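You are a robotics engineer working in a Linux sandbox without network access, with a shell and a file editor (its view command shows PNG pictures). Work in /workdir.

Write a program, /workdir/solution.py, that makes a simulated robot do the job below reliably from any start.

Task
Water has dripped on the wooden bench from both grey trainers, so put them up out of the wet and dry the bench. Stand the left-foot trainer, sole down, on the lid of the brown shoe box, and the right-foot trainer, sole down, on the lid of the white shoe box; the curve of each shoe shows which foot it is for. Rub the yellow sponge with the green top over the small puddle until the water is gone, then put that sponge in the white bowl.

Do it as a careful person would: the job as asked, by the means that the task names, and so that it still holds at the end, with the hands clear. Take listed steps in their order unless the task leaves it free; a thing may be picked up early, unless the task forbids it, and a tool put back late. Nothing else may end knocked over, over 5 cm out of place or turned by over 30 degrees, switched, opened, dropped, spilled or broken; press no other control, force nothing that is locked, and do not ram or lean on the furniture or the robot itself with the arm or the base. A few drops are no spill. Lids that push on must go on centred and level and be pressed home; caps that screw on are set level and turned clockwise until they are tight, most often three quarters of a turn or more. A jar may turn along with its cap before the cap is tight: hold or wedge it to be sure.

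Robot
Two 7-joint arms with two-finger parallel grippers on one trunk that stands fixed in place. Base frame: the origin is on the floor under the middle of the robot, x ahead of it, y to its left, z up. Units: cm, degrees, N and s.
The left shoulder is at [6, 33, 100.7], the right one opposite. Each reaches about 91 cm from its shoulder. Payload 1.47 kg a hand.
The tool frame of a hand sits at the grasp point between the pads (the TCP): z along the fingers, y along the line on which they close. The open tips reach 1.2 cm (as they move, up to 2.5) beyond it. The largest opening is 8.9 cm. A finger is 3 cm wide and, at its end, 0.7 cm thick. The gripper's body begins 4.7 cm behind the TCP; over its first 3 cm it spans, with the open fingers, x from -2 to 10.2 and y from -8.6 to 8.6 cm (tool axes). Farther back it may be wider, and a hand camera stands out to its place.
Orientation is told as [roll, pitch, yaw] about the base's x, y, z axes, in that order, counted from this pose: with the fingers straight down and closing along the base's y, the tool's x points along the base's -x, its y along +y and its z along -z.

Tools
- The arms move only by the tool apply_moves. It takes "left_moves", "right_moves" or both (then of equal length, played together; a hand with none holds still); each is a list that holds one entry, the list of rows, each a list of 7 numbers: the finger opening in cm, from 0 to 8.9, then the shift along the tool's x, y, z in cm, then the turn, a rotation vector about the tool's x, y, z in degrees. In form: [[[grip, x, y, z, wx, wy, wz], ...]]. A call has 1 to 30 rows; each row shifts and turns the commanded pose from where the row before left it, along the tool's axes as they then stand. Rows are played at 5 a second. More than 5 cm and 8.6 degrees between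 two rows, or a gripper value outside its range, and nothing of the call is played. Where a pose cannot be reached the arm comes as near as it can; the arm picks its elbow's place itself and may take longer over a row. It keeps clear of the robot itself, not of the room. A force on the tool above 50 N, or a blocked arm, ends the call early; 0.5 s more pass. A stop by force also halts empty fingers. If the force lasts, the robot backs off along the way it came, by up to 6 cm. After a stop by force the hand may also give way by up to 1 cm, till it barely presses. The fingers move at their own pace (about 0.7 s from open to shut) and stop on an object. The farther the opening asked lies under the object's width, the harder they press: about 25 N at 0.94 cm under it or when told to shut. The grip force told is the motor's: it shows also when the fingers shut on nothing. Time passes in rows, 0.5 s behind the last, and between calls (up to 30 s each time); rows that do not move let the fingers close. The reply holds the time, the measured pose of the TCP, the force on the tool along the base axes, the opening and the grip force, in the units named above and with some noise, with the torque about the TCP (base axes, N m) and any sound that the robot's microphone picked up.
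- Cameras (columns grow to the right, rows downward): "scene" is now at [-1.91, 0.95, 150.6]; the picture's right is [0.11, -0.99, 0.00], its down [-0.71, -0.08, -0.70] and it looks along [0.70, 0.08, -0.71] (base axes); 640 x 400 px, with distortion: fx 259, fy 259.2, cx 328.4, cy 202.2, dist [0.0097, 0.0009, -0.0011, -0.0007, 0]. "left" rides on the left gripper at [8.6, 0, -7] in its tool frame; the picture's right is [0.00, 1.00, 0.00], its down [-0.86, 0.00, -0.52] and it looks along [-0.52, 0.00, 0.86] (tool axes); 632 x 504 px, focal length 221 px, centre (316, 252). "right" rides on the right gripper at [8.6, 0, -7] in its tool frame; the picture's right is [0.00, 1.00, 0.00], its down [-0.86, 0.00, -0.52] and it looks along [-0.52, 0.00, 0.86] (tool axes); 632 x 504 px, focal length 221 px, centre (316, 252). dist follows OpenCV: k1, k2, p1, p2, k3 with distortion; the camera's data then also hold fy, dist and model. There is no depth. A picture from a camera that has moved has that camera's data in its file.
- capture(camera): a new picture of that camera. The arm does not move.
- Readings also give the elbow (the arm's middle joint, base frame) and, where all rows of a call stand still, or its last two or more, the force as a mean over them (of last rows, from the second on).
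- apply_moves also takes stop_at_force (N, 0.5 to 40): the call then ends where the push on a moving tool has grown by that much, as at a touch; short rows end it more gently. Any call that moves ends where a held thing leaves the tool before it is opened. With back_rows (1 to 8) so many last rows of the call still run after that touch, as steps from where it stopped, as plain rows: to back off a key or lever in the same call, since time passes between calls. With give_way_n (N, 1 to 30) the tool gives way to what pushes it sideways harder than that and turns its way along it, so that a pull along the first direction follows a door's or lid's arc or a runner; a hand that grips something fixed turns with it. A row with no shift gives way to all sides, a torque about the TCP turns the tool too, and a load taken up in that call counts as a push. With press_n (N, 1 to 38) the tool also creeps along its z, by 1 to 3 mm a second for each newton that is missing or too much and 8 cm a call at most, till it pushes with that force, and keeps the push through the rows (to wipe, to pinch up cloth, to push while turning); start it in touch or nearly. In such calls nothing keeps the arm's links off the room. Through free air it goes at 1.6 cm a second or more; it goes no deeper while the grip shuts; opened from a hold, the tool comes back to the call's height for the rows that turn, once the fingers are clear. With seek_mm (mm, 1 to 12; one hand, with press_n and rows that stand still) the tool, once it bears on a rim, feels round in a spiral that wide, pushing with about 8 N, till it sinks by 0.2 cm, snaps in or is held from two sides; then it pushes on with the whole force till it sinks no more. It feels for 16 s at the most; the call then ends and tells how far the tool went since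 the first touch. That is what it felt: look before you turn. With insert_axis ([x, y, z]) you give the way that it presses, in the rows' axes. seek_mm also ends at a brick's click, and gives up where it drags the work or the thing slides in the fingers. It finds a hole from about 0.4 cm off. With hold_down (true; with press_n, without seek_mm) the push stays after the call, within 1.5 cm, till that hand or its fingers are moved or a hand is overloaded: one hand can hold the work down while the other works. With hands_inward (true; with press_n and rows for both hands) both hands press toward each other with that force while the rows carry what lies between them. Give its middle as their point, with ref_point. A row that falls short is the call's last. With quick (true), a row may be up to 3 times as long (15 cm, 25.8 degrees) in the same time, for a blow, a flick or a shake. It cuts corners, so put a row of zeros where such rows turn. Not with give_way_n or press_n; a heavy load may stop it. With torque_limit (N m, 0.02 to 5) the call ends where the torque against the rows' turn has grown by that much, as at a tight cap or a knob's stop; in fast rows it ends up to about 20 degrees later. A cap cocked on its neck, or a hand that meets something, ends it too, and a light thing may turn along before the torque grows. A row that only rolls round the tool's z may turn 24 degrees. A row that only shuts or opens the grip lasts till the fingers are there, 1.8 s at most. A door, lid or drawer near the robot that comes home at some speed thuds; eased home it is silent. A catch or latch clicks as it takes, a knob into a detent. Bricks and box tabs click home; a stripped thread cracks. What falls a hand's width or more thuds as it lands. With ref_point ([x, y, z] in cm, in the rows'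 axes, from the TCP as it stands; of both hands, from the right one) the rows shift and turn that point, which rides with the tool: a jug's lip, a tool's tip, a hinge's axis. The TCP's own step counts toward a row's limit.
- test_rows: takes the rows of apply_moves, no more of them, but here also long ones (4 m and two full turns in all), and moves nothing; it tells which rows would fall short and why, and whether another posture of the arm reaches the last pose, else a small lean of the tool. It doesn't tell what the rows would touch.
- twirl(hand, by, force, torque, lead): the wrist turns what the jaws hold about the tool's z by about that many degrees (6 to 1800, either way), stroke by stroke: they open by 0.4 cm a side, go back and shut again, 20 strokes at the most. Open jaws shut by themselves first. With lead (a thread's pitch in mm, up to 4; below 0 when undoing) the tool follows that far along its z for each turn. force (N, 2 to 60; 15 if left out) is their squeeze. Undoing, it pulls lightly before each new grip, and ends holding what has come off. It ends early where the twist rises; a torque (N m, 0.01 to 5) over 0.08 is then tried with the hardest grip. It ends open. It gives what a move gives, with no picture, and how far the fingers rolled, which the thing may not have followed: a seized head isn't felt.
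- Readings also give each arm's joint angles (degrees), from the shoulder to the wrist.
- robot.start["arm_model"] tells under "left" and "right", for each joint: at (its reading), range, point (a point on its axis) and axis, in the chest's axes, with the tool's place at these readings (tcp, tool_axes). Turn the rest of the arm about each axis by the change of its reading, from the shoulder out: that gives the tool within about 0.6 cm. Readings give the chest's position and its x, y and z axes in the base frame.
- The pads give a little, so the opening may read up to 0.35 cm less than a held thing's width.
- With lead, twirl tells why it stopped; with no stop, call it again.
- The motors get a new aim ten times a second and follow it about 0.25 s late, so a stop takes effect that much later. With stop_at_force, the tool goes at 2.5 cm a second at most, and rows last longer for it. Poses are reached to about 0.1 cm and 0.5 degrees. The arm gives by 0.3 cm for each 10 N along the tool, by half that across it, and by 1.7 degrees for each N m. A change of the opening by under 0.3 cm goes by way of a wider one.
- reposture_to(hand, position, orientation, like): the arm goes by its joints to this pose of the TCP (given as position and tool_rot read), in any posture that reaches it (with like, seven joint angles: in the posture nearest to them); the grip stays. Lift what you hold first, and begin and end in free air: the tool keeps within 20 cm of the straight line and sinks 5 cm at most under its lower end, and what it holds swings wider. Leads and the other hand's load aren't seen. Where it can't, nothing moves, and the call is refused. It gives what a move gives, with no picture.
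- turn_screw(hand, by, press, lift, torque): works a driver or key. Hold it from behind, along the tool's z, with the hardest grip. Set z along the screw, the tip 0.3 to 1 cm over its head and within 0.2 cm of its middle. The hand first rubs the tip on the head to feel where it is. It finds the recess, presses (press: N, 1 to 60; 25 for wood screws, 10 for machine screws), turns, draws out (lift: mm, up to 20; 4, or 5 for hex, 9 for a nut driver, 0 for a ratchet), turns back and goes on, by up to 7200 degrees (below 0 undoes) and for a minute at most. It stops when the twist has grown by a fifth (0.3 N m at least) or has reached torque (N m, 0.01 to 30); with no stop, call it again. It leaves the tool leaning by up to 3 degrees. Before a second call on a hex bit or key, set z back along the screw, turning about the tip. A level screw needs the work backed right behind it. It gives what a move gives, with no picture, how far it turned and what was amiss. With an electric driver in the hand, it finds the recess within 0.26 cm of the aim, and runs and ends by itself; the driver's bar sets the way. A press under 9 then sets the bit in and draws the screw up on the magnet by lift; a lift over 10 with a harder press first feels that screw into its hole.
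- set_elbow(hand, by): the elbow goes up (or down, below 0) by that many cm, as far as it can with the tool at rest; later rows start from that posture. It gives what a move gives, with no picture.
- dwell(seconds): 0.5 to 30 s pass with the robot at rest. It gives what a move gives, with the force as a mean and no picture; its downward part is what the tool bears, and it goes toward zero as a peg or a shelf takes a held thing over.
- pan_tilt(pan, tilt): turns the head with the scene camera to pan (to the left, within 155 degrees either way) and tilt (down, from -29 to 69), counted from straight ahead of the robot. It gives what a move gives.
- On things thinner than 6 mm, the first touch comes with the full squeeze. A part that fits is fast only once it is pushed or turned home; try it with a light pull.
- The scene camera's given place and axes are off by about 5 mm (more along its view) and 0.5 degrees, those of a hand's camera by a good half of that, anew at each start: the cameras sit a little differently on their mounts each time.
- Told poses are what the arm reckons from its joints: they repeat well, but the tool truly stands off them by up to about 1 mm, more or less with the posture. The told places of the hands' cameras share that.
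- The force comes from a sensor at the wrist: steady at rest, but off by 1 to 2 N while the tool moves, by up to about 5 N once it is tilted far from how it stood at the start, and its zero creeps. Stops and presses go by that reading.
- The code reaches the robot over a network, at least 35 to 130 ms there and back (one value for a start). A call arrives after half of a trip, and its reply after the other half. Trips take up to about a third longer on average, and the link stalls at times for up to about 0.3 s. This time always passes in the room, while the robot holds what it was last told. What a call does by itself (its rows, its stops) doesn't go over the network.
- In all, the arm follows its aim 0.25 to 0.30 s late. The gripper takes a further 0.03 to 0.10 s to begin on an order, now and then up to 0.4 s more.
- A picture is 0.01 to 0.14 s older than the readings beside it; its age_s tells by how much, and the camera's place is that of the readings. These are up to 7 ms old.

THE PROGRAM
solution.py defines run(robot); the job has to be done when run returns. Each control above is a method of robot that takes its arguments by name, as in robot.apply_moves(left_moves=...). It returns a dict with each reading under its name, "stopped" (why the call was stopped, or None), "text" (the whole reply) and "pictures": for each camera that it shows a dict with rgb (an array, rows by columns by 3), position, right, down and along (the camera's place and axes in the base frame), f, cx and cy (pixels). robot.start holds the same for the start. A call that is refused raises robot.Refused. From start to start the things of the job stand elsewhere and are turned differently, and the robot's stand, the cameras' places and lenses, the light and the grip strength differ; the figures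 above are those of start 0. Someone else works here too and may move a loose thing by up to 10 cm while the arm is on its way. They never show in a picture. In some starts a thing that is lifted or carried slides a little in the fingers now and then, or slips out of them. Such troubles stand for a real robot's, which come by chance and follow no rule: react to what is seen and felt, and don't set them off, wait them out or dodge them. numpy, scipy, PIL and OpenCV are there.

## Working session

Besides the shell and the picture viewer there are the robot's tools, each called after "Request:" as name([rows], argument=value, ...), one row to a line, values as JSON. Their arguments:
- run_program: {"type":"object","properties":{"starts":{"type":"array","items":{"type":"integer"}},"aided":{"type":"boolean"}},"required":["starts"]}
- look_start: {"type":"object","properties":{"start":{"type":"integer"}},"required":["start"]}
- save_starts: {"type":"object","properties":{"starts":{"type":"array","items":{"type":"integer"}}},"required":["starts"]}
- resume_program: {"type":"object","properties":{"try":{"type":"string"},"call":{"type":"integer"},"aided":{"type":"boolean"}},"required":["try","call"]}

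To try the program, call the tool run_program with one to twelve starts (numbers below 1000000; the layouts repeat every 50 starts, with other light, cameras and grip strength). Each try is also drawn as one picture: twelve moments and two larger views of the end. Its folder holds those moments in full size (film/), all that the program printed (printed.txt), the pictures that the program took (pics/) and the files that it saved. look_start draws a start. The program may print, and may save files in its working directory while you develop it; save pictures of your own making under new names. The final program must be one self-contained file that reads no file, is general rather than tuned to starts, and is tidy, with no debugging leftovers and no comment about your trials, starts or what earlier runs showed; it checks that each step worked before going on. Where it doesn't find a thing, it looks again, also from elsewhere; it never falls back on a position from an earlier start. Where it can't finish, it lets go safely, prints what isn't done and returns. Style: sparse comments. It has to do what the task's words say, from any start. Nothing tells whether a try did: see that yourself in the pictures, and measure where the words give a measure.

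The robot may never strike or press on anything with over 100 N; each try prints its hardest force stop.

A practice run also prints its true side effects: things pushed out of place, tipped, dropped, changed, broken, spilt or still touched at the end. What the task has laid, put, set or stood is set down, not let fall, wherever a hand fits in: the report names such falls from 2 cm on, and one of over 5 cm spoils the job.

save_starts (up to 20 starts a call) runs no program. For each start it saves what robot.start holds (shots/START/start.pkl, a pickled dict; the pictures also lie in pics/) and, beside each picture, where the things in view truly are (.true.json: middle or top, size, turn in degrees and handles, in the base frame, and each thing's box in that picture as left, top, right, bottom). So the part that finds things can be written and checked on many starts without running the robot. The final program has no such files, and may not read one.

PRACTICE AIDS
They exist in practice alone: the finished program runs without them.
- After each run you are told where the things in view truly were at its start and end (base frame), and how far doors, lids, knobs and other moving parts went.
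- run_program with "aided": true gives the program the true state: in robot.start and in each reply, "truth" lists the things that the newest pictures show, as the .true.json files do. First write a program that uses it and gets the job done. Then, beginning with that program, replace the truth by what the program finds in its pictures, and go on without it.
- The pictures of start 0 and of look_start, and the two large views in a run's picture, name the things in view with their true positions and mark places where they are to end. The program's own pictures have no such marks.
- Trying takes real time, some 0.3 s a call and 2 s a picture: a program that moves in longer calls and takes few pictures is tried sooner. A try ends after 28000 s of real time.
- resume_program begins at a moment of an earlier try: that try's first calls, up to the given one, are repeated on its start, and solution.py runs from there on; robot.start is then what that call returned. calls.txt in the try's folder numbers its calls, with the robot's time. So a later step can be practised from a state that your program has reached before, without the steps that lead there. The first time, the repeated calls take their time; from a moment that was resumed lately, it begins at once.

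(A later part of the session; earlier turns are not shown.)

```bash
cd /workdir && sed -n 1,520p solution.py
```

```text
"""Stand each trainer on its shoe box, wipe up the puddle and leave the sponge in the bowl.

Lengths are in cm, angles in degrees, poses in the base frame.
"""
from collections import Counter, namedtuple
from copy import copy
from dataclasses import dataclass, replace
from functools import lru_cache, partial
from itertools import product

import cv2
import numpy as np
from scipy import ndimage
from scipy.spatial import cKDTree
from scipy.spatial.transform import Rotation

X, Y, Z = np.eye(3)
BENCH = 78.0
BOX_SIZE = (31.9, 19.9, 12.0)
LID = BENCH + BOX_SIZE[2]
BOWL_RADIUS, BOWL_HEIGHT = 9.4, 8.0
SPONGE_SIZES = ((9.6, 6.6, 3.2), (9.6, 3.2, 6.6))

# Cross-sections of a trainer from heel to toe:
# place, half width on the inner and on the outer side, sole, top, half width at the top.
TRAINER_SECTIONS = np.array([
    [-15.1, 1.1, 1.0, 0.6, 4.4, 0.5],
    [-14.0, 3.1, 3.0, 0.3, 7.2, 0.7],
    [-12.3, 4.3, 4.2, 0.1, 9.6, 1.5],
    [-10.0, 4.8, 4.8, 0.1, 8.4, 3.5],
    [-7.5, 5.0, 5.1, 0.2, 8.1, 3.8],
    [-5.0, 4.9, 5.3, 0.2, 8.8, 2.8],
    [-2.0, 5.1, 5.7, 0.2, 9.6, 1.8],
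    [1.5, 5.6, 6.1, 0.2, 8.7, 2.3],
    [5.0, 6.3, 6.2, 0.2, 7.7, 2.2],
    [8.5, 6.0, 5.6, 0.7, 6.5, 2.0],
    [11.5, 5.1, 4.3, 1.4, 5.9, 1.5],
    [13.8, 3.7, 2.4, 2.2, 5.3, 1.1],
    [15.4, 1.4, 0.4, 3.0, 4.3, 0.3],
])
# Edge of the dark collar from heel to tongue: place, half width, height.
TRAINER_COLLAR = np.array([
    [-12.8, 0.0, 9.3], [-12.4, 1.4, 9.3], [-11.7, 2.8, 8.7], [-10.1, 3.7, 7.9],
    [-8.3, 4.0, 7.6], [-6.5, 3.7, 7.9], [-4.9, 2.9, 8.5], [-3.4, 1.4, 9.3],
])


class Trouble(Exception):
    """A step did not work."""


# ---------------------------------------------------------------- geometry

def unit(v):
    return v / (np.linalg.norm(v, axis=-1, keepdims=True) + 1e-12)


def turn(axis, angle):
    return Rotation.from_rotvec(np.radians(angle) * np.asarray(axis, float)).as_matrix()


def turn_between(a, b):
    return Rotation.from_matrix(a.T @ b).as_rotvec(degrees=True)


def wrap(angle, period=360.0):
    return (angle + period / 2) % period - period / 2


def bearing(v):
    return np.degrees(np.arctan2(v[1], v[0]))


def ramp(value, zero, one):
    return np.clip((value - zero) / (one - zero), 0, 1)


@dataclass(frozen=True, eq=False)
class Pose:
    p: np.ndarray
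    R: np.ndarray

    def __matmul__(self, other):
        return Pose(self.p + self.R @ other.p, self.R @ other.R)

    def __add__(self, shift):
        return Pose(self.p + shift, self.R)

    def __sub__(self, shift):
        return Pose(self.p - shift, self.R)

    def inverse(self):
        return Pose(-self.p @ self.R, self.R.T)

    def world(self, points):
        return np.asarray(points) @ self.R.T + self.p

    def local(self, points):
        return (np.asarray(points) - self.p) @ self.R

    def near(self, other, distance, angle):
        return (np.linalg.norm(self.p - other.p) < distance
                and np.linalg.norm(turn_between(self.R, other.R)) < angle)

    @property
    def heading(self):
        return bearing(self.R[:, 0])

    @property
    def tilt(self):
        return np.degrees(np.arccos(np.clip(self.R[2, 2], -1, 1)))


def standing(x, y, z, heading=0.0):
    return Pose(np.array([x, y, z], float), turn(Z, heading))


FINGERS_DOWN = np.diag([1.0, -1.0, -1.0])


def hand_pose(p, heading=0.0, pitch=0.0, roll=0.0):
    """The hand's camera is on the side of heading, and pitch lifts the fingers that way."""
    R = turn(Z, heading) @ turn(X, roll) @ turn(Y, -pitch) @ FINGERS_DOWN
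    return Pose(np.array(p, float), R)


# ---------------------------------------------------------------- shapes

def frustum(first, second, spacing=1.5):
    """Points on the solid between two rectangles, each (x0, x1, y0, y1, z)."""
    first, second = np.array(first, float), np.array(second, float)
    spans = first[1] - first[0], first[3] - first[2], second[4] - first[4]
    steps = [np.linspace(0, 1, int(abs(span) / spacing) + 2) for span in spans]
    u, v, w = np.array([s for s in product(*steps) if 0 in s or 1 in s]).T
    x0, x1, y0, y1, z = (first + np.outer(w, second - first)).T
    return np.column_stack([x0 + u * (x1 - x0), y0 + v * (y1 - y0), z])


def slab(length, width, bottom, top, spacing=1.5):
    outline = (-length / 2, length / 2, -width / 2, width / 2)
    return frustum((*outline, bottom), (*outline, top), spacing)


def outside(*excess):
    """Signed distance from a block, given the excess over each of its bounds."""
    excess = np.stack(excess)
    return np.linalg.norm(np.maximum(excess, 0), axis=0) + np.minimum(excess.max(axis=0), 0)


class Block:
    """Like all shapes, it has its origin under its middle and x along its length.

    outlines lists (convex pieces, the colours that fill their outline in a picture).
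    """

    def __init__(self, size, colours, pieces=None):
        self.size = size
        self.pieces = pieces or [slab(size[0], size[1], 0, size[2])]
        self.outlines = [(self.pieces, colours)]
        self.levels = (0.1 * size[2], 0.9 * size[2])

    def gap(self, points):
        x, y, z = points.T
        return outside(abs(x) - self.size[0] / 2, abs(y) - self.size[1] / 2, z - self.size[2])


class Bowl:
    size = (2 * BOWL_RADIUS, 2 * BOWL_RADIUS, BOWL_HEIGHT)
    levels = (BOWL_HEIGHT,)

    def __init__(self):
        rim = np.array([turn(Z, a) @ [BOWL_RADIUS, 0, BOWL_HEIGHT] for a in range(0, 360, 6)])
        self.rim = rim
        self.pieces = [np.vstack([rim, rim * [0.82, 0.82, 0.45], rim * [0.45, 0.45, 0]])]
        self.outlines = [([rim], ("pale", "white"))]

    @staticmethod
    def gap(points):
        r, z = np.hypot(points[:, 0], points[:, 1]), points[:, 2]
        hollow = 7.6 - np.hypot(np.maximum(r - 1.6, 0), z - 8.6)
        below_rim = np.maximum(hollow, r - BOWL_RADIUS)
        return np.where(z < BOWL_HEIGHT, below_rim, np.hypot(r - BOWL_RADIUS, z - BOWL_HEIGHT))


class Trainer:
    size = (30.4, 11.9, 11.6)
    levels = (0.5, 5.0)

    def __init__(self, foot):
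        self.outer = 1 if foot == "left" else -1
        rise = np.array([0, 0.1, 0.3, 0.5, 0.7, 0.87, 1])
        bulge = np.array([0.9, 1, 0.96, 0.85, 0.66, 0.38, 0])
        rings = []
        for x, inner_half, outer_half, sole, top, top_half in TRAINER_SECTIONS:
            y = np.r_[top_half + (outer_half - top_half) * bulge,
                      -top_half - (inner_half - top_half) * bulge]
            z = np.tile(sole + (top - sole) * rise, 2)
            rings.append(np.column_stack([np.full(len(y), x), self.outer * y, z]))
        self.pieces = [np.vstack([a, (a + b) / 2, b]) for a, b in zip(rings, rings[1:])]
        self.pieces.append(frustum((-14.2, -13, -0.7, 0.7, 7.5), (-15.2, -13.6, -0.7, 0.7, 11.5)))
        collar = np.vstack([TRAINER_COLLAR, TRAINER_COLLAR * [1, -1, 1]])
        self.outlines = [(self.pieces, ("neutral", "grey")), ([collar], ("dark",))]
        points = np.vstack(rings)
        self.sole = points[points[:, 2] < 0.25]

    @staticmethod
    def gap(points):
        x, y, z = points.T
        half = np.interp(x, TRAINER_SECTIONS[:, 0], TRAINER_SECTIONS[:, 1:3].max(axis=1))
        top = np.interp(x, [-13, -11, -1, 8, 15], [11.6, 9.4, 9.8, 6.8, 4.8])
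        return outside(abs(x) - 15.4, abs(y) - half, z - top)


def shoe_box(*colours):
    length, width, height = BOX_SIZE
    body = slab(length - 0.8, width - 0.8, 0, height - 3.6, 3.0)
    return Block(BOX_SIZE, colours, [body, slab(length, width, height - 3.6, height, 3.0)])


TRAINERS = {foot: Trainer(foot) for foot in ("left", "right")}
SHAPES = {
    "brown box": [shoe_box("brown")],
    "white box": [shoe_box("pale", "white", "neutral")],
    "bowl": [Bowl()],
    "sponge": [Block(size, ("sponge",)) for size in SPONGE_SIZES],
    "left trainer": [TRAINERS["left"]],
    "right trainer": [TRAINERS["right"]],
}


@dataclass(frozen=True, eq=False)
class Thing:
    shape: object
    pose: Pose
    score: float = 0.0
    seen: float = 0.0

    @property
    def middle(self):
        return self.pose.world([0, 0, self.shape.size[2] / 2])

    def pieces(self):
        return [self.pose.world(piece) for piece in self.shape.pieces]

    def points(self):
        return np.vstack(self.pieces())

    def gap(self, points):
        return self.shape.gap(self.pose.local(points))


def clearance(points, things, radius=0.0):
    return min((np.min(thing.gap(points) - radius) for thing in things), default=np.inf)


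@lru_cache(maxsize=None)
def gripper_pieces(opening):
    """Convex parts of the gripper in the tool frame."""
    tip, knuckle_y, knuckle_z = (np.interp(opening, [0, 5.5, 8.9], values) for values in
                                 ([2.5, 2.2, 1.2], [5.1, 7.5, 8.7], [-4.3, -5.5, -7.0]))
    pad = opening / 2
    finger = [
        frustum((-1.5, 1.5, pad, pad + 0.7, tip), (-1.5, 1.5, pad, pad + 0.7, tip - 1)),
        frustum((-1.5, 1.5, pad, pad + 1.4, tip - 1), (-1.5, 1.5, pad, pad + 1.4, tip - 4.3)),
        frustum((-1.3, 1.3, pad, pad + 1.8, tip - 4.3), (-1.3, 1.3, 0, knuckle_y, knuckle_z), 0.9),
        frustum((-0.7, 0.7, 4, knuckle_y, knuckle_z), (-0.7, 0.7, 4, 5.2, knuckle_z - 2.5)),
    ]
    body = [
        frustum((-2.3, 3.0, -5.2, 5.2, -4.7), (-3.8, 3.8, -4.7, 4.7, -15.5)),
        frustum((-5.6, -3.0, -2.5, 2.5, -8.6), (-5.6, -3.0, -2.5, 2.5, -12.2)),
    ]
    return finger + [piece * [1, -1, 1] for piece in finger] + body


HAND_CAMERA = frustum((8.0, 11.2, -1.4, 1.4, -6.7), (3.8, 8.0, -1.0, 1.0, -13.0))
BALL = unit(np.array([s for s in product((-1.0, 0.0, 1.0), repeat=3) if any(s)]))


def hand_points(pose, opening):
    return pose.world(np.vstack(gripper_pieces(opening) + [HAND_CAMERA]))


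# ---------------------------------------------------------------- seeing

def colour_channels(rgb):
    """Log ratios: warmth (wood against grey), redness beyond that of wood, and lightness."""
    r, g, b = np.log(cv2.GaussianBlur(rgb.astype(np.float32), (0, 0), 0.8) + 6).transpose(2, 0, 1)
    return np.dstack([r - b, r - g - 0.43 * (r - b), (r + g + b) / 3])


def colour_balance(rgb):
    """A camera's own tint, from what is grey in its picture, and its lightness of wood."""
    pixels = colour_channels(rgb).reshape(-1, 3)
    warmth = np.clip(100 * pixels[:, :1] + 100, 0, 255).astype(np.uint8)
    wood = cv2.threshold(warmth, 0, 1, cv2.THRESH_OTSU)[1].ravel() > 0
    return np.r_[np.median(pixels[~wood, :2], axis=0), np.median(pixels[wood, 2])]


class View:
    """One picture: its geometry, its colour maps, and what the robot hides in it."""

    def __init__(self, camera, picture, balance):
        self.camera = camera
        self.eye = np.array(picture["position"], float)
        self.axes = np.array([picture[key] for key in ("right", "down", "along")], float)
        self.lens = np.array([[picture["f"], 0, picture["cx"] - 0.5],
                              [0, picture.get("fy", picture["f"]), picture["cy"] - 0.5],
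                              [0, 0, 1]], float)
        self.dist = np.array(picture.get("dist", np.zeros(5)), float)
        warm, red, light = (colour_channels(picture["rgb"]) - balance).transpose(2, 0, 1)
        self.size = warm.shape
        sponge = ramp(red, -0.06, -0.16)
        neutral = ramp(warm, 0.32, 0.12) * ramp(red, -0.2, -0.1)
        tan = cv2.GaussianBlur(red, (0, 0), 1.0) + 0.015 * ramp(light, 0.0, -0.35)
        self.maps = {
            "warmth": warm,
            "redness": red,
            "light": light,
            "wood": ramp(warm, 0.3, 0.4) * (1 - sponge),
            "brown": ramp(tan, 0.024, 0.05) * ramp(warm, 0.1, 0.2),
            "neutral": neutral,
            "grey": neutral * ramp(light, 0.7, 0.3),
            "pale": neutral * ramp(light, 0.0, 0.35),
            "white": neutral * ramp(light, 0.3, 0.7),
            "dark": ramp(light, 0.2, -0.4),
            "sponge": sponge * ramp(light, -1.3, -1.0),
            "green": ramp(red, -0.15, -0.3) * ramp(warm, 0.35, 0.15),
            "yellow": sponge * ramp(warm, 0.3, 0.5),
        }
        self.hidden = np.zeros(self.size, np.uint8)

    def with_blockers(self, pieces):
        view = copy(self)
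        view.hidden = cv2.dilate(self.mask(pieces), np.ones((9, 9), np.uint8))
        return view

    def project(self, points):
        q = (points - self.eye) @ self.axes.T
        x, y = (q[..., i] / np.maximum(q[..., 2], 0.1) for i in (0, 1))
        k1, k2, p1, p2, k3 = self.dist
        r2 = np.minimum(x * x + y * y, 4.0)
        gain = 1 + r2 * (k1 + r2 * (k2 + r2 * k3)) + 2 * np.clip(p1 * y + p2 * x, -0.1, 0.1)
        bent = np.stack([x * gain + p2 * r2, y * gain + p1 * r2], axis=-1)
        return np.clip(bent * self.lens.diagonal()[:2] + self.lens[:2, 2], -8000, 8000)

    def rays(self, pixels):
        flat = cv2.undistortPoints(np.ascontiguousarray(pixels)[:, None], self.lens, self.dist)
        return unit(np.column_stack([flat[:, 0], np.ones(len(flat))]) @ self.axes)

    def mask(self, pieces):
        mask = np.zeros(self.size, np.uint8)
        for piece in pieces:
            ahead = piece[(piece - self.eye) @ self.axes[2] > 0.5]
            if len(ahead) > 2:
                hull = cv2.convexHull(np.round(16 * self.project(ahead)).astype(np.int32))
                cv2.fillConvexPoly(mask, hull, 1, shift=4)
        return mask

    def read(self, image, grid, beyond=0.0):
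        """The values of an image at a 2-D array of points in the room."""
        return cv2.remap(image.astype(np.float32, copy=False),
                         self.project(grid).astype(np.float32), None, cv2.INTER_LINEAR,
                         borderValue=beyond)

    def hidden_from(self, thing, others):
        def distance(other):
            return np.linalg.norm(other.middle - self.eye)

        def in_front(other):
            rise = other.pose.p[2] - thing.pose.p[2]
            return rise > 0 if abs(rise) > 8 else distance(other) < distance(thing)

        return self.hidden | self.mask([p for o in others if in_front(o) for p in o.pieces()])


def match_outline(view, pieces, colours, hidden, reach):
    """Compare the expected outline with the picture's edges within reach of it.

    Gives the visible outline points, their outward normals, the offsets of the edges
    (nan where there is none), the share of the outline in sight and how well it is filled.
    """
    mask = view.mask(pieces)
    contours = cv2.findContours(mask, cv2.RETR_EXTERNAL, cv2.CHAIN_APPROX_NONE)[0]
    inside = mask > hidden
    if inside.sum() < 20:
        return None
    contour = max(contours, key=len)[:, 0].astype(float)
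    pixels, tangents = (ndimage.gaussian_filter1d(contour, sigma, 0, order, mode="wrap")
                        [::1 + len(contour) // 160] for sigma, order in ((1, 0), (3, 1)))
    cloud = np.vstack(pieces)
    nearest = cKDTree(view.project(cloud)).query(pixels)[1]
    depth = np.linalg.norm(cloud[nearest] - view.eye, axis=1)
    rays = view.rays(pixels)
    points = view.eye + rays * depth[:, None]
    normals = unit(np.cross(rays, view.rays(pixels + tangents)))

    step = max(0.08, 0.6 * np.median(depth) / view.lens[0, 0])
    span, window = int(reach / step) + 1, max(4, int(0.4 * reach / step))
    offsets = (np.arange(-span - window, span + window) + 0.5) * step
    lines = points[:, None] + normals[:, None] * offsets[:, None]
    covered = view.read(hidden, lines, 1.0) > 0
    visible = ~covered[:, span:span + 2 * window].any(axis=1)
    if visible.sum() < 8:
        return None
    kernel = np.r_[np.linspace(0.5, 1.5, window), -np.linspace(1.5, 0.5, window)] / window
    profiles = np.where(covered, np.nan, [view.read(view.maps[c], lines) for c in colours])
    windows = np.lib.stride_tricks.sliding_window_view(profiles, 2 * window, axis=2)
    strength = np.nan_to_num(windows @ kernel).max(axis=0)
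    places = np.arange(-span, span + 1) * step
    best = np.argmax(strength - 0.2 * (places / reach) ** 2, axis=1)
    found = np.where(strength[np.arange(len(best)), best] > 0.3, places[best], np.nan)
    fill = view.maps[colours[0]][inside].mean()
    return points[visible], normals[visible], found[visible], visible.mean(), fill


# Ways a thing may move, of the shifts along and the turns about its own x, y and z.
FLAT, FLOATING, PINCHED = [0, 1, 5], [0, 1, 2, 5], [0, 1, 2, 4, 5]


def fit(thing, views, others=(), reaches=(3.0, 2.0, 1.3, 0.9, 0.9), freedom=FLAT):
    """Move the thing until its outlines lie on those in the views, and score the result."""
    hidden = [view.hidden_from(thing, others) for view in views]
    for reach in reaches:
        slopes, offsets, scores, seen = [], [], [], []
        for view, cover in zip(views, hidden):
            grain = 0.25 + np.linalg.norm(thing.middle - view.eye) / 150
            for index, (pieces, colours) in enumerate(thing.shape.outlines):
                match = match_outline(view, [thing.pose.world(p) for p in pieces], colours,
                                      cover, max(reach, 2 * grain))
                if match:
                    points, normals, found, share, fill = match
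                    good = np.isfinite(found)
                    normals = normals @ thing.pose.R
                    lever = np.cross((points - thing.middle) @ thing.pose.R, normals) / 10
                    slopes.append(np.hstack([normals, lever])[good] / grain)
                    offsets.append(found[good] / grain)
                    agreement = np.sum(1 / (1 + offsets[-1] ** 2)) / len(found)
                    scores.append(agreement * ramp(fill, 0.3, 0.75))
                    seen.append(share * (index == 0))
        if sum(map(len, offsets)) < 10:
            return replace(thing, score=0.0, seen=max(seen, default=0.0))
        slope, offset = np.vstack(slopes)[:, freedom], np.concatenate(offsets)
        step = np.zeros(6)
        for scale in (2 * reach, reach, 0.7 * reach):
            weighted = slope.T / (1 + ((offset - slope @ step[freedom]) / scale) ** 2)
            step[freedom] = np.linalg.solve(weighted @ slope + 2 * np.eye(len(freedom)),
                                            weighted @ offset)
        spin = Rotation.from_rotvec(step[3:] / 10).as_matrix()
        middle = thing.pose.local(thing.middle)
        pose = thing.pose @ Pose(middle + step[:3] - spin @ middle, spin)
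        thing = Thing(thing.shape, pose, np.prod(scores) ** (1 / len(scores)), max(seen))
    return thing


def plane(xs, ys, z):
    return np.stack(np.broadcast_arrays(xs[:, None], ys[None, :], z), axis=-1)


def guesses(shape, view, level, around, count):
    """Poses where the shape's footprint best matches its colour, projected onto a level."""
    cell = 0.5 if shape.size[0] < 12 else 1.0
    xs, ys = np.arange(0, 125, cell), np.arange(-100, 100, cell)
    if around is None:
        wood = view.read(view.maps["wood"], plane(xs, ys, BENCH)).cumsum(axis=1) * cell
        allowed = (wood > 5) & (wood < wood[:, -1:] - 5)
    else:
        allowed = np.hypot(xs[:, None] - around[0], ys - around[1]) < 16
    colour = np.where(view.hidden, 0.4, view.maps[shape.outlines[0][1][0]])
    filled = np.min([view.read(colour, plane(xs, ys, level + height), 0.4)
                     for height in shape.levels], axis=0)
    half = int((np.hypot(*shape.size[:2]) / 2) / cell) + 4
    headings = np.arange(0, 180, 15)
    answers = []
    for heading in headings:
        corners = standing(0, 0, 0, heading).world(np.vstack(shape.pieces))[:, 1::-1]
        inner = np.zeros((2 * half + 1,) * 2, np.float32)
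        hull = cv2.convexHull(np.round(corners / cell + half).astype(np.int32))
        cv2.fillConvexPoly(inner, hull, 1)
        ring = cv2.dilate(inner, np.ones((7, 7))) - inner
        answers.append(cv2.filter2D(filled, -1, inner / inner.sum() - ring / ring.sum()))
    best, which = np.max(answers, axis=0) * allowed, np.argmax(answers, axis=0)
    peaks = np.argwhere((best == ndimage.maximum_filter(best, half)) & (best > 0.2))
    peaks = sorted(map(tuple, peaks), key=lambda peak: -best[peak])[:count]
    return [standing(xs[i], ys[j], level, headings[which[i, j]]) for i, j in peaks]


def cover_of(things, view):
    mask = view.mask([piece for thing in things for piece in thing.pieces()])
    return view.hidden | cv2.dilate(mask, np.ones((5, 5), np.uint8))


def plausible(name, thing, view, others, expected=False):
    """Whether the thing rests on something, is clear of the others and has its colours."""
    if thing.pose.p[2] > LID - 1:
        if clearance(thing.pose.p[None] - 2 * Z, others) > -1:
            return False
    elif thing.pose.p[2] < BENCH + 1:
        rim = thing.pose.world(slab(*np.add(thing.shape.size[:2], 5), 0, 0, 1.0))[None]
        bare = view.read(cover_of([thing, *others], view), rim, 1.0) == 0
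        wood = view.read(view.maps["wood"], rim)[bare]
        if len(wood) > 12 and wood.mean() < (0.15 if expected else 0.42):
            return False
    if name == "sponge":
        inside = view.mask(thing.pieces()) > view.hidden
        green, yellow = (view.maps[colour][inside].sum() for colour in ("green", "yellow"))
        if green + yellow <= 0.5 * inside.sum() or (not expected and green < 0.05 * yellow):
            return False
    level_with = [other for other in others if abs(other.pose.p[2] - thing.pose.p[2]) < 8
                  and other.shape not in SHAPES["sponge"]]
    return clearance(thing.middle[None], level_with) > 0


def search(name, view, others, level=BENCH, around=None):
    """All that looks like the named thing on a level, round a point or anywhere on the bench."""
    found = []
    for shape in SHAPES[name]:
        trainer = isinstance(shape, Trainer)
        for pose in guesses(shape, view, level, around, 4 if around is None else 2):
            for flip in (0, 180) if trainer else (0,):
                thing = Thing(shape, pose @ standing(0, 0, 0, flip))
```

Request:
run_program(starts=[40,41,42,43,44,45,46,47,48,49])

```text
start 40: the program ran to its end; ended at 167 s after 75 calls; force stops 0; side effects: none; picture: runs/030_start40/film.png
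truly, at the start (base frame, cm): trainer middle [36.0, 39.3, 83.8], turned -43.0 degrees; box lid middle [67.0, 26.0, 88.2], turned -90.0 degrees; trainer middle [31.7, -45.2, 83.8], turned 167.0 degrees; box lid middle [67.0, -28.0, 88.2], turned -90.0 degrees; sponge middle [52.8, -4.7, 79.6]; serving bowl middle [91.6, -4.8, 82.0], turned -111.0 degrees; shoelace middle [37.2, 40.4, 84.9]
truly, at the end (base frame, cm): trainer middle [67.0, 25.7, 95.9], turned -179.0 degrees; box lid middle [67.0, 26.0, 88.2], turned -90.0 degrees; trainer middle [66.7, -28.1, 95.7], turned 1.0 degrees; box lid middle [67.0, -28.0, 88.1], turned -90.0 degrees; sponge middle [89.2, -5.2, 81.8]; serving bowl middle [91.6, -4.8, 82.0], turned -111.0 degrees; nail brush middle [40.0, 70.0, 79.7], turned -90.0 degrees
truly, parts that move: left drawer of the bench slides from 0 (shut) to 360 (open) mm: 0 at the start, 0 to 0 on the way, 0 at the end; middle drawer of the bench slides from 0 (shut) to 360 (open) mm: 0 at the start, 0 to 0 on the way, 0 at the end; spray bottle trigger turns from 0 (shut) to 20 (open) degrees: -0 at the start, -0 to -0 on the way, -0 at the end; right drawer of the bench slides from 0 (shut) to 360 (open) mm: 0 at the start, 0 to 0 on the way, 0 at the end
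Both trainers are up, the bench is dry and the sponge is in the bowl.

start 41: the program ran to its end; ended at 141 s after 64 calls; force stops 0; side effects: none; picture: runs/030_start41/film.png
truly, at the start (base frame, cm): trainer middle [35.6, 42.1, 83.8], turned 16.0 degrees; box lid middle [62.0, 31.0, 88.2], turned -90.0 degrees; trainer middle [41.8, -26.9, 83.8], turned 172.0 degrees; box lid middle [62.0, -23.0, 88.2], turned -90.0 degrees; sponge middle [46.8, 6.5, 79.6]; serving bowl middle [83.5, 8.0, 82.0], turned -85.0 degrees; shoelace middle [41.4, -32.2, 83.9]; shoe box middle [62.0, -23.0, 83.8], turned -90.0 degrees
truly, at the end (base frame, cm): trainer middle [61.3, 31.7, 95.7], turned -178.0 degrees; box lid middle [62.0, 31.0, 88.1], turned -90.0 degrees; trainer middle [61.6, -23.5, 95.8], turned 0.0 degrees; box lid middle [62.0, -23.0, 88.2], turned -90.0 degrees; sponge middle [83.3, 7.7, 81.2]; serving bowl middle [83.5, 8.0, 82.0], turned -85.0 degrees; nail brush middle [35.0, 75.0, 79.7], turned -90.0 degrees
truly, parts that move: middle drawer of the bench slides from 0 (shut) to 360 (open) mm: 0 at the start, 0 to 0 on the way, 0 at the end; left drawer of the bench slides from 0 (shut) to 360 (open) mm: 0 at the start, 0 to 0 on the way, 0 at the end; spray bottle trigger turns from 0 (shut) to 20 (open) degrees: -0 at the start, -0 to -0 on the way, -0 at the end; right drawer of the bench slides from 0 (shut) to 360 (open) mm: 0 at the start, 0 to 0 on the way, 0 at the end
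Both trainers are up, the bench is dry and the sponge is in the bowl.

start 42: the program ran to its end; ended at 149 s after 64 calls; force stops 0; side effects: none; picture: runs/030_start42/film.png
truly, at the start (base frame, cm): trainer middle [51.9, 36.9, 83.8], turned -12.0 degrees; box lid middle [82.0, 26.0, 88.2], turned -90.0 degrees; trainer middle [54.4, -47.6, 83.8], turned 172.0 degrees; box lid middle [82.0, -28.0, 88.2], turned -90.0 degrees; sponge middle [67.1, -1.0, 79.6]; serving bowl middle [85.0, -1.0, 82.0], turned -90.0 degrees; shoelace middle [52.3, 38.5, 84.9]
truly, at the end (base frame, cm): trainer middle [80.8, 25.9, 95.7], turned -165.0 degrees; box lid middle [82.0, 26.0, 88.1], turned -90.0 degrees; trainer middle [81.3, -27.9, 96.0], turned -18.0 degrees; box lid middle [82.0, -28.0, 88.2], turned -90.0 degrees; sponge middle [85.0, -1.0, 81.2]; serving bowl middle [85.0, -1.0, 82.0], turned -90.0 degrees
truly, parts that move: left drawer of the bench slides from 0 (shut) to 360 (open) mm: 0 at the start, 0 to 0 on the way, 0 at the end; middle drawer of the bench slides from 0 (shut) to 360 (open) mm: 0 at the start, 0 to 0 on the way, 0 at the end; spray bottle trigger turns from 0 (shut) to 20 (open) degrees: -0 at the start, -0 to -0 on the way, -0 at the end; right drawer of the bench slides from 0 (shut) to 360 (open) mm: 0 at the start, 0 to 0 on the way, 0 at the end
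Both trainers are up, the bench is dry and the sponge is in the bowl.

start 43: the program ran to its end; ended at 153 s after 65 calls; force stops 0; side effects: none; picture: runs/030_start43/film.png
truly, at the start (base frame, cm): trainer middle [43.8, 40.7, 83.8], turned 5.0 degrees; box lid middle [77.0, 26.0, 88.2], turned -90.0 degrees; trainer middle [48.5, -31.8, 83.8], turned 80.0 degrees; box lid middle [77.0, -28.0, 88.2], turned -90.0 degrees; sponge middle [61.2, 13.3, 79.6]; serving bowl middle [80.0, -1.0, 82.0], turned -90.0 degrees; shoelace middle [43.8, 42.3, 84.9]; shoelace middle [43.3, -31.3, 83.9]
truly, at the end (base frame, cm): trainer middle [76.2, 26.2, 95.7], turned -178.0 degrees; box lid middle [77.0, 26.0, 88.1], turned -90.0 degrees; trainer middle [75.6, -27.8, 95.8], turned -13.0 degrees; box lid middle [77.0, -28.0, 88.2], turned -90.0 degrees; sponge middle [79.3, -1.1, 81.1]; serving bowl middle [80.0, -1.0, 82.0], turned -90.0 degrees
truly, parts that move: left drawer of the bench slides from 0 (shut) to 360 (open) mm: 0 at the start, 0 to 0 on the way, 0 at the end; middle drawer of the bench slides from 0 (shut) to 360 (open) mm: 0 at the start, 0 to 0 on the way, 0 at the end; spray bottle trigger turns from 0 (shut) to 20 (open) degrees: -0 at the start, -0 to -0 on the way, -0 at the end; right drawer of the bench slides from 0 (shut) to 360 (open) mm: 0 at the start, 0 to 0 on the way, 0 at the end
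Both trainers are up, the bench is dry and the sponge is in the bowl.

start 44: the program ran to its end; ended at 174 s after 79 calls; force stops 0; side effects: none; picture: runs/030_start44/film.png
truly, at the start (base frame, cm): trainer middle [46.6, 29.3, 83.8], turned 7.0 degrees; box lid middle [82.0, 26.0, 88.2], turned -90.0 degrees; trainer middle [51.2, -37.4, 83.8], turned 163.0 degrees; box lid middle [82.0, -28.0, 88.2], turned -90.0 degrees; sponge middle [69.6, -4.9, 79.6]; serving bowl middle [85.0, -1.0, 82.0], turned -90.0 degrees; shoelace middle [46.5, 30.9, 84.9]
truly, at the end (base frame, cm): trainer middle [81.3, 26.3, 95.7], turned -164.0 degrees; box lid middle [82.0, 26.0, 88.1], turned -90.0 degrees; trainer middle [80.6, -28.1, 95.7], turned -15.0 degrees; box lid middle [82.0, -28.0, 88.1], turned -90.0 degrees; sponge middle [85.2, -0.8, 81.2]; serving bowl middle [85.0, -1.0, 82.0], turned -90.0 degrees
truly, parts that move: middle drawer of the bench slides from 0 (shut) to 360 (open) mm: 0 at the start, 0 to 0 on the way, 0 at the end; left drawer of the bench slides from 0 (shut) to 360 (open) mm: 0 at the start, 0 to 0 on the way, 0 at the end; spray bottle trigger turns from 0 (shut) to 20 (open) degrees: -0 at the start, -0 to -0 on the way, -0 at the end; right drawer of the bench slides from 0 (shut) to 360 (open) mm: 0 at the start, 0 to 0 on the way, 0 at the end
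Both trainers are up, the bench is dry and the sponge is in the bowl.

start 45: the program ran to its end; ended at 148 s after 64 calls; force stops 0; side effects: none; picture: runs/030_start45/film.png
truly, at the start (base frame, cm): trainer middle [34.3, 37.7, 83.8], turned 50.0 degrees; box lid middle [62.0, 31.0, 88.2], turned -90.0 degrees; trainer middle [34.9, -35.5, 83.8], turned 155.0 degrees; box lid middle [62.0, -23.0, 88.2], turned -90.0 degrees; sponge middle [44.6, -6.1, 79.6]; serving bowl middle [86.6, 4.5, 82.0], turned -156.0 degrees; shoelace middle [33.1, 38.8, 84.9]; shoelace middle [33.0, -40.5, 83.9]
truly, at the end (base frame, cm): trainer middle [62.1, 31.6, 95.7], turned -180.0 degrees; box lid middle [62.0, 31.0, 88.1], turned -90.0 degrees; trainer middle [61.4, -23.5, 95.9], turned -5.0 degrees; box lid middle [62.1, -23.1, 88.2], turned -90.0 degrees; sponge middle [86.7, 4.9, 81.2]; serving bowl middle [86.6, 4.5, 82.0], turned -156.0 degrees; nail brush middle [35.0, 75.0, 79.7], turned -90.0 degrees
truly, parts that move: middle drawer of the bench slides from 0 (shut) to 360 (open) mm: 0 at the start, 0 to 0 on the way, 0 at the end; left drawer of the bench slides from 0 (shut) to 360 (open) mm: 0 at the start, 0 to 0 on the way, 0 at the end; spray bottle trigger turns from 0 (shut) to 20 (open) degrees: -0 at the start, -0 to -0 on the way, -0 at the end; right drawer of the bench slides from 0 (shut) to 360 (open) mm: 0 at the start, 0 to 0 on the way, 0 at the end
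Both trainers are up, the bench is dry and the sponge is in the bowl.

start 46: the program ran to its end; ended at 152 s after 64 calls; force stops 0; side effects: none; picture: runs/030_start46/film.png
truly, at the start (base frame, cm): trainer middle [51.8, 40.2, 83.8], turned 30.0 degrees; box lid middle [82.0, 31.0, 88.2], turned -90.0 degrees; trainer middle [57.8, -33.0, 83.8], turned 171.0 degrees; box lid middle [82.0, -23.0, 88.2], turned -90.0 degrees; sponge middle [64.9, 14.2, 79.6]; serving bowl middle [85.0, 4.0, 82.0], turned -90.0 degrees
truly, at the end (base frame, cm): trainer middle [80.4, 31.1, 95.7], turned -164.0 degrees; box lid middle [82.0, 31.0, 88.1], turned -90.0 degrees; trainer middle [80.9, -23.8, 95.8], turned -15.0 degrees; box lid middle [82.0, -23.0, 88.2], turned -90.0 degrees; sponge middle [85.1, 3.8, 81.2]; serving bowl middle [85.0, 4.0, 82.0], turned -90.0 degrees
truly, parts that move: middle drawer of the bench slides from 0 (shut) to 360 (open) mm: 0 at the start, 0 to 0 on the way, 0 at the end; left drawer of the bench slides from 0 (shut) to 360 (open) mm: 0 at the start, 0 to 0 on the way, 0 at the end; spray bottle trigger turns from 0 (shut) to 20 (open) degrees: -0 at the start, -0 to -0 on the way, -0 at the end; right drawer of the bench slides from 0 (shut) to 360 (open) mm: 0 at the start, 0 to 0 on the way, 0 at the end
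Both trainers are up, the bench is dry and the sponge is in the bowl.

start 47: the program ran to its end; ended at 168 s after 73 calls; force stops 0; side effects: none; picture: runs/030_start47/film.png
truly, at the start (base frame, cm): trainer middle [42.0, 44.4, 83.8], turned 3.0 degrees; box lid middle [77.0, 26.0, 88.2], turned -90.0 degrees; trainer middle [44.6, -38.3, 83.8], turned -166.0 degrees; box lid middle [77.0, -28.0, 88.2], turned -90.0 degrees; sponge middle [62.4, 9.0, 79.6]; serving bowl middle [80.0, -1.0, 82.0], turned -90.0 degrees; shoelace middle [46.2, -43.3, 83.9]
truly, at the end (base frame, cm): trainer middle [76.3, 26.2, 95.7], turned -178.0 degrees; box lid middle [77.0, 26.0, 88.1], turned -90.0 degrees; trainer middle [76.9, -28.8, 95.8], turned -12.0 degrees; box lid middle [77.0, -28.0, 88.2], turned -90.0 degrees; sponge middle [79.9, -1.3, 81.2]; serving bowl middle [80.0, -1.0, 82.0], turned -90.0 degrees
truly, parts that move: left drawer of the bench slides from 0 (shut) to 360 (open) mm: 0 at the start, 0 to 0 on the way, 0 at the end; middle drawer of the bench slides from 0 (shut) to 360 (open) mm: 0 at the start, 0 to 0 on the way, 0 at the end; spray bottle trigger turns from 0 (shut) to 20 (open) degrees: -0 at the start, -0 to -0 on the way, -0 at the end; right drawer of the bench slides from 0 (shut) to 360 (open) mm: 0 at the start, 0 to 0 on the way, 0 at the end
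Both trainers are up, the bench is dry and the sponge is in the bowl.

start 48: the program ran to its end; ended at 174 s after 74 calls; force stops 0; side effects: none; picture: runs/030_start48/film.png
truly, at the start (base frame, cm): trainer middle [52.6, 24.5, 83.8], turned 17.0 degrees; box lid middle [77.0, 21.0, 88.2], turned -90.0 degrees; trainer middle [49.4, -36.3, 83.8], turned -169.0 degrees; box lid middle [77.0, -33.0, 88.2], turned -90.0 degrees; sponge middle [63.5, -9.2, 79.6]; serving bowl middle [80.0, -6.0, 82.0], turned -90.0 degrees; shoelace middle [52.2, 26.0, 84.9]
truly, at the end (base frame, cm): trainer middle [76.6, 21.6, 95.7], turned 179.0 degrees; box lid middle [77.0, 21.0, 88.1], turned -90.0 degrees; trainer middle [76.8, -33.1, 95.7], turned -10.0 degrees; box lid middle [77.0, -33.0, 88.1], turned -90.0 degrees; sponge middle [79.8, -6.2, 81.2]; serving bowl middle [80.0, -6.0, 82.0], turned -90.0 degrees
truly, parts that move: middle drawer of the bench slides from 0 (shut) to 360 (open) mm: 0 at the start, 0 to 0 on the way, 0 at the end; left drawer of the bench slides from 0 (shut) to 360 (open) mm: 0 at the start, 0 to 0 on the way, 0 at the end; spray bottle trigger turns from 0 (shut) to 20 (open) degrees: -0 at the start, -0 to -0 on the way, -0 at the end; right drawer of the bench slides from 0 (shut) to 360 (open) mm: 0 at the start, 0 to 0 on the way, 0 at the end
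Both trainers are up, the bench is dry and the sponge is in the bowl.

start 49: the program ran to its end; ended at 143 s after 64 calls; force stops 0; side effects: none; picture: runs/030_start49/film.png
truly, at the start (base frame, cm): trainer middle [54.2, 30.3, 83.8], turned 4.0 degrees; box lid middle [77.0, 26.0, 88.2], turned -90.0 degrees; trainer middle [51.7, -47.6, 83.8], turned -165.0 degrees; box lid middle [77.0, -28.0, 88.2], turned -90.0 degrees; sponge middle [63.8, 3.4, 79.6]; serving bowl middle [80.0, -1.0, 82.0], turned -90.0 degrees; shoelace middle [54.2, 31.9, 84.9]
truly, at the end (base frame, cm): trainer middle [76.2, 26.3, 95.7], turned 179.0 degrees; box lid middle [77.0, 26.0, 88.1], turned -90.0 degrees; trainer middle [75.2, -28.4, 95.8], turned -4.0 degrees; box lid middle [77.0, -28.0, 88.2], turned -90.0 degrees; sponge middle [80.1, -0.9, 81.2]; serving bowl middle [80.0, -1.0, 82.0], turned -90.0 degrees
truly, parts that move: middle drawer of the bench slides from 0 (shut) to 360 (open) mm: 0 at the start, 0 to 0 on the way, 0 at the end; left drawer of the bench slides from 0 (shut) to 360 (open) mm: 0 at the start, 0 to 0 on the way, 0 at the end; spray bottle trigger turns from 0 (shut) to 20 (open) degrees: -0 at the start, -0 to -0 on the way, -0 at the end; right drawer of the bench slides from 0 (shut) to 360 (open) mm: 0 at the start, 0 to 0 on the way, 0 at the end
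Both trainers are up, the bench is dry and the sponge is in the bowl.
```

```bash
cd /workdir && cat pudcmp.py; python pudcmp.py 030; ls runs/030_start40 runs/030_start40/pics | head -60
```

```text
import sys, glob, cv2, numpy as np
rows=[]
for d in sorted(glob.glob(f'runs/{sys.argv[1]}_*')):
    fs=sorted(glob.glob(d+'/pics/*scene.png'))
    ims=[cv2.imread(f) for f in (fs[1] if len(fs)>2 else fs[0], fs[-1])]
    g=170/np.percentile(ims[1][190:290,260:400],90)
    c=[cv2.resize(np.clip(i[200:325,250:400]*g,0,255).astype(np.uint8),None,fx=1.5,fy=1.5,interpolation=cv2.INTER_CUBIC) for i in ims]
    t=np.hstack(c); cv2.putText(t,d.split('_')[-1],(3,12),0,.45,(255,255,255),1)
    rows.append(cv2.copyMakeBorder(t,2,2,4,4,0))
while len(rows)%3: rows.append(rows[0]*0)
cv2.imwrite('/tmp/pud.png',np.vstack([np.hstack(rows[i:i+3]) for i in range(0,len(rows),3)]))
runs/030_start40:
calls.txt
film
film.png
pics
printed.txt
solution.py

runs/030_start40/pics:
000_left.json
000_left.png
000_right.json
000_right.png
000_scene.json
000_scene.png
005_scene.json
005_scene.png
008_left.json
008_left.png
010_left.json
010_left.png
016_left.json
016_left.png
018_left.json
018_left.png
021_scene.json
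021_scene.png
028_scene.json
028_scene.png
030_right.json
030_right.png
033_right.json
033_right.png
038_right.json
038_right.png
041_right.json
041_right.png
043_scene.json
043_scene.png
050_scene.json
050_scene.png
053_right.json
053_right.png
055_right.json
055_right.png
061_right.json
061_right.png
062_scene.json
062_scene.png
070_right.json
070_right.png
071_scene.json
071_scene.png
077_scene.json
077_scene.png
079_right.json
079_right.png
082_right.json
082_right.png
087_right.json
```

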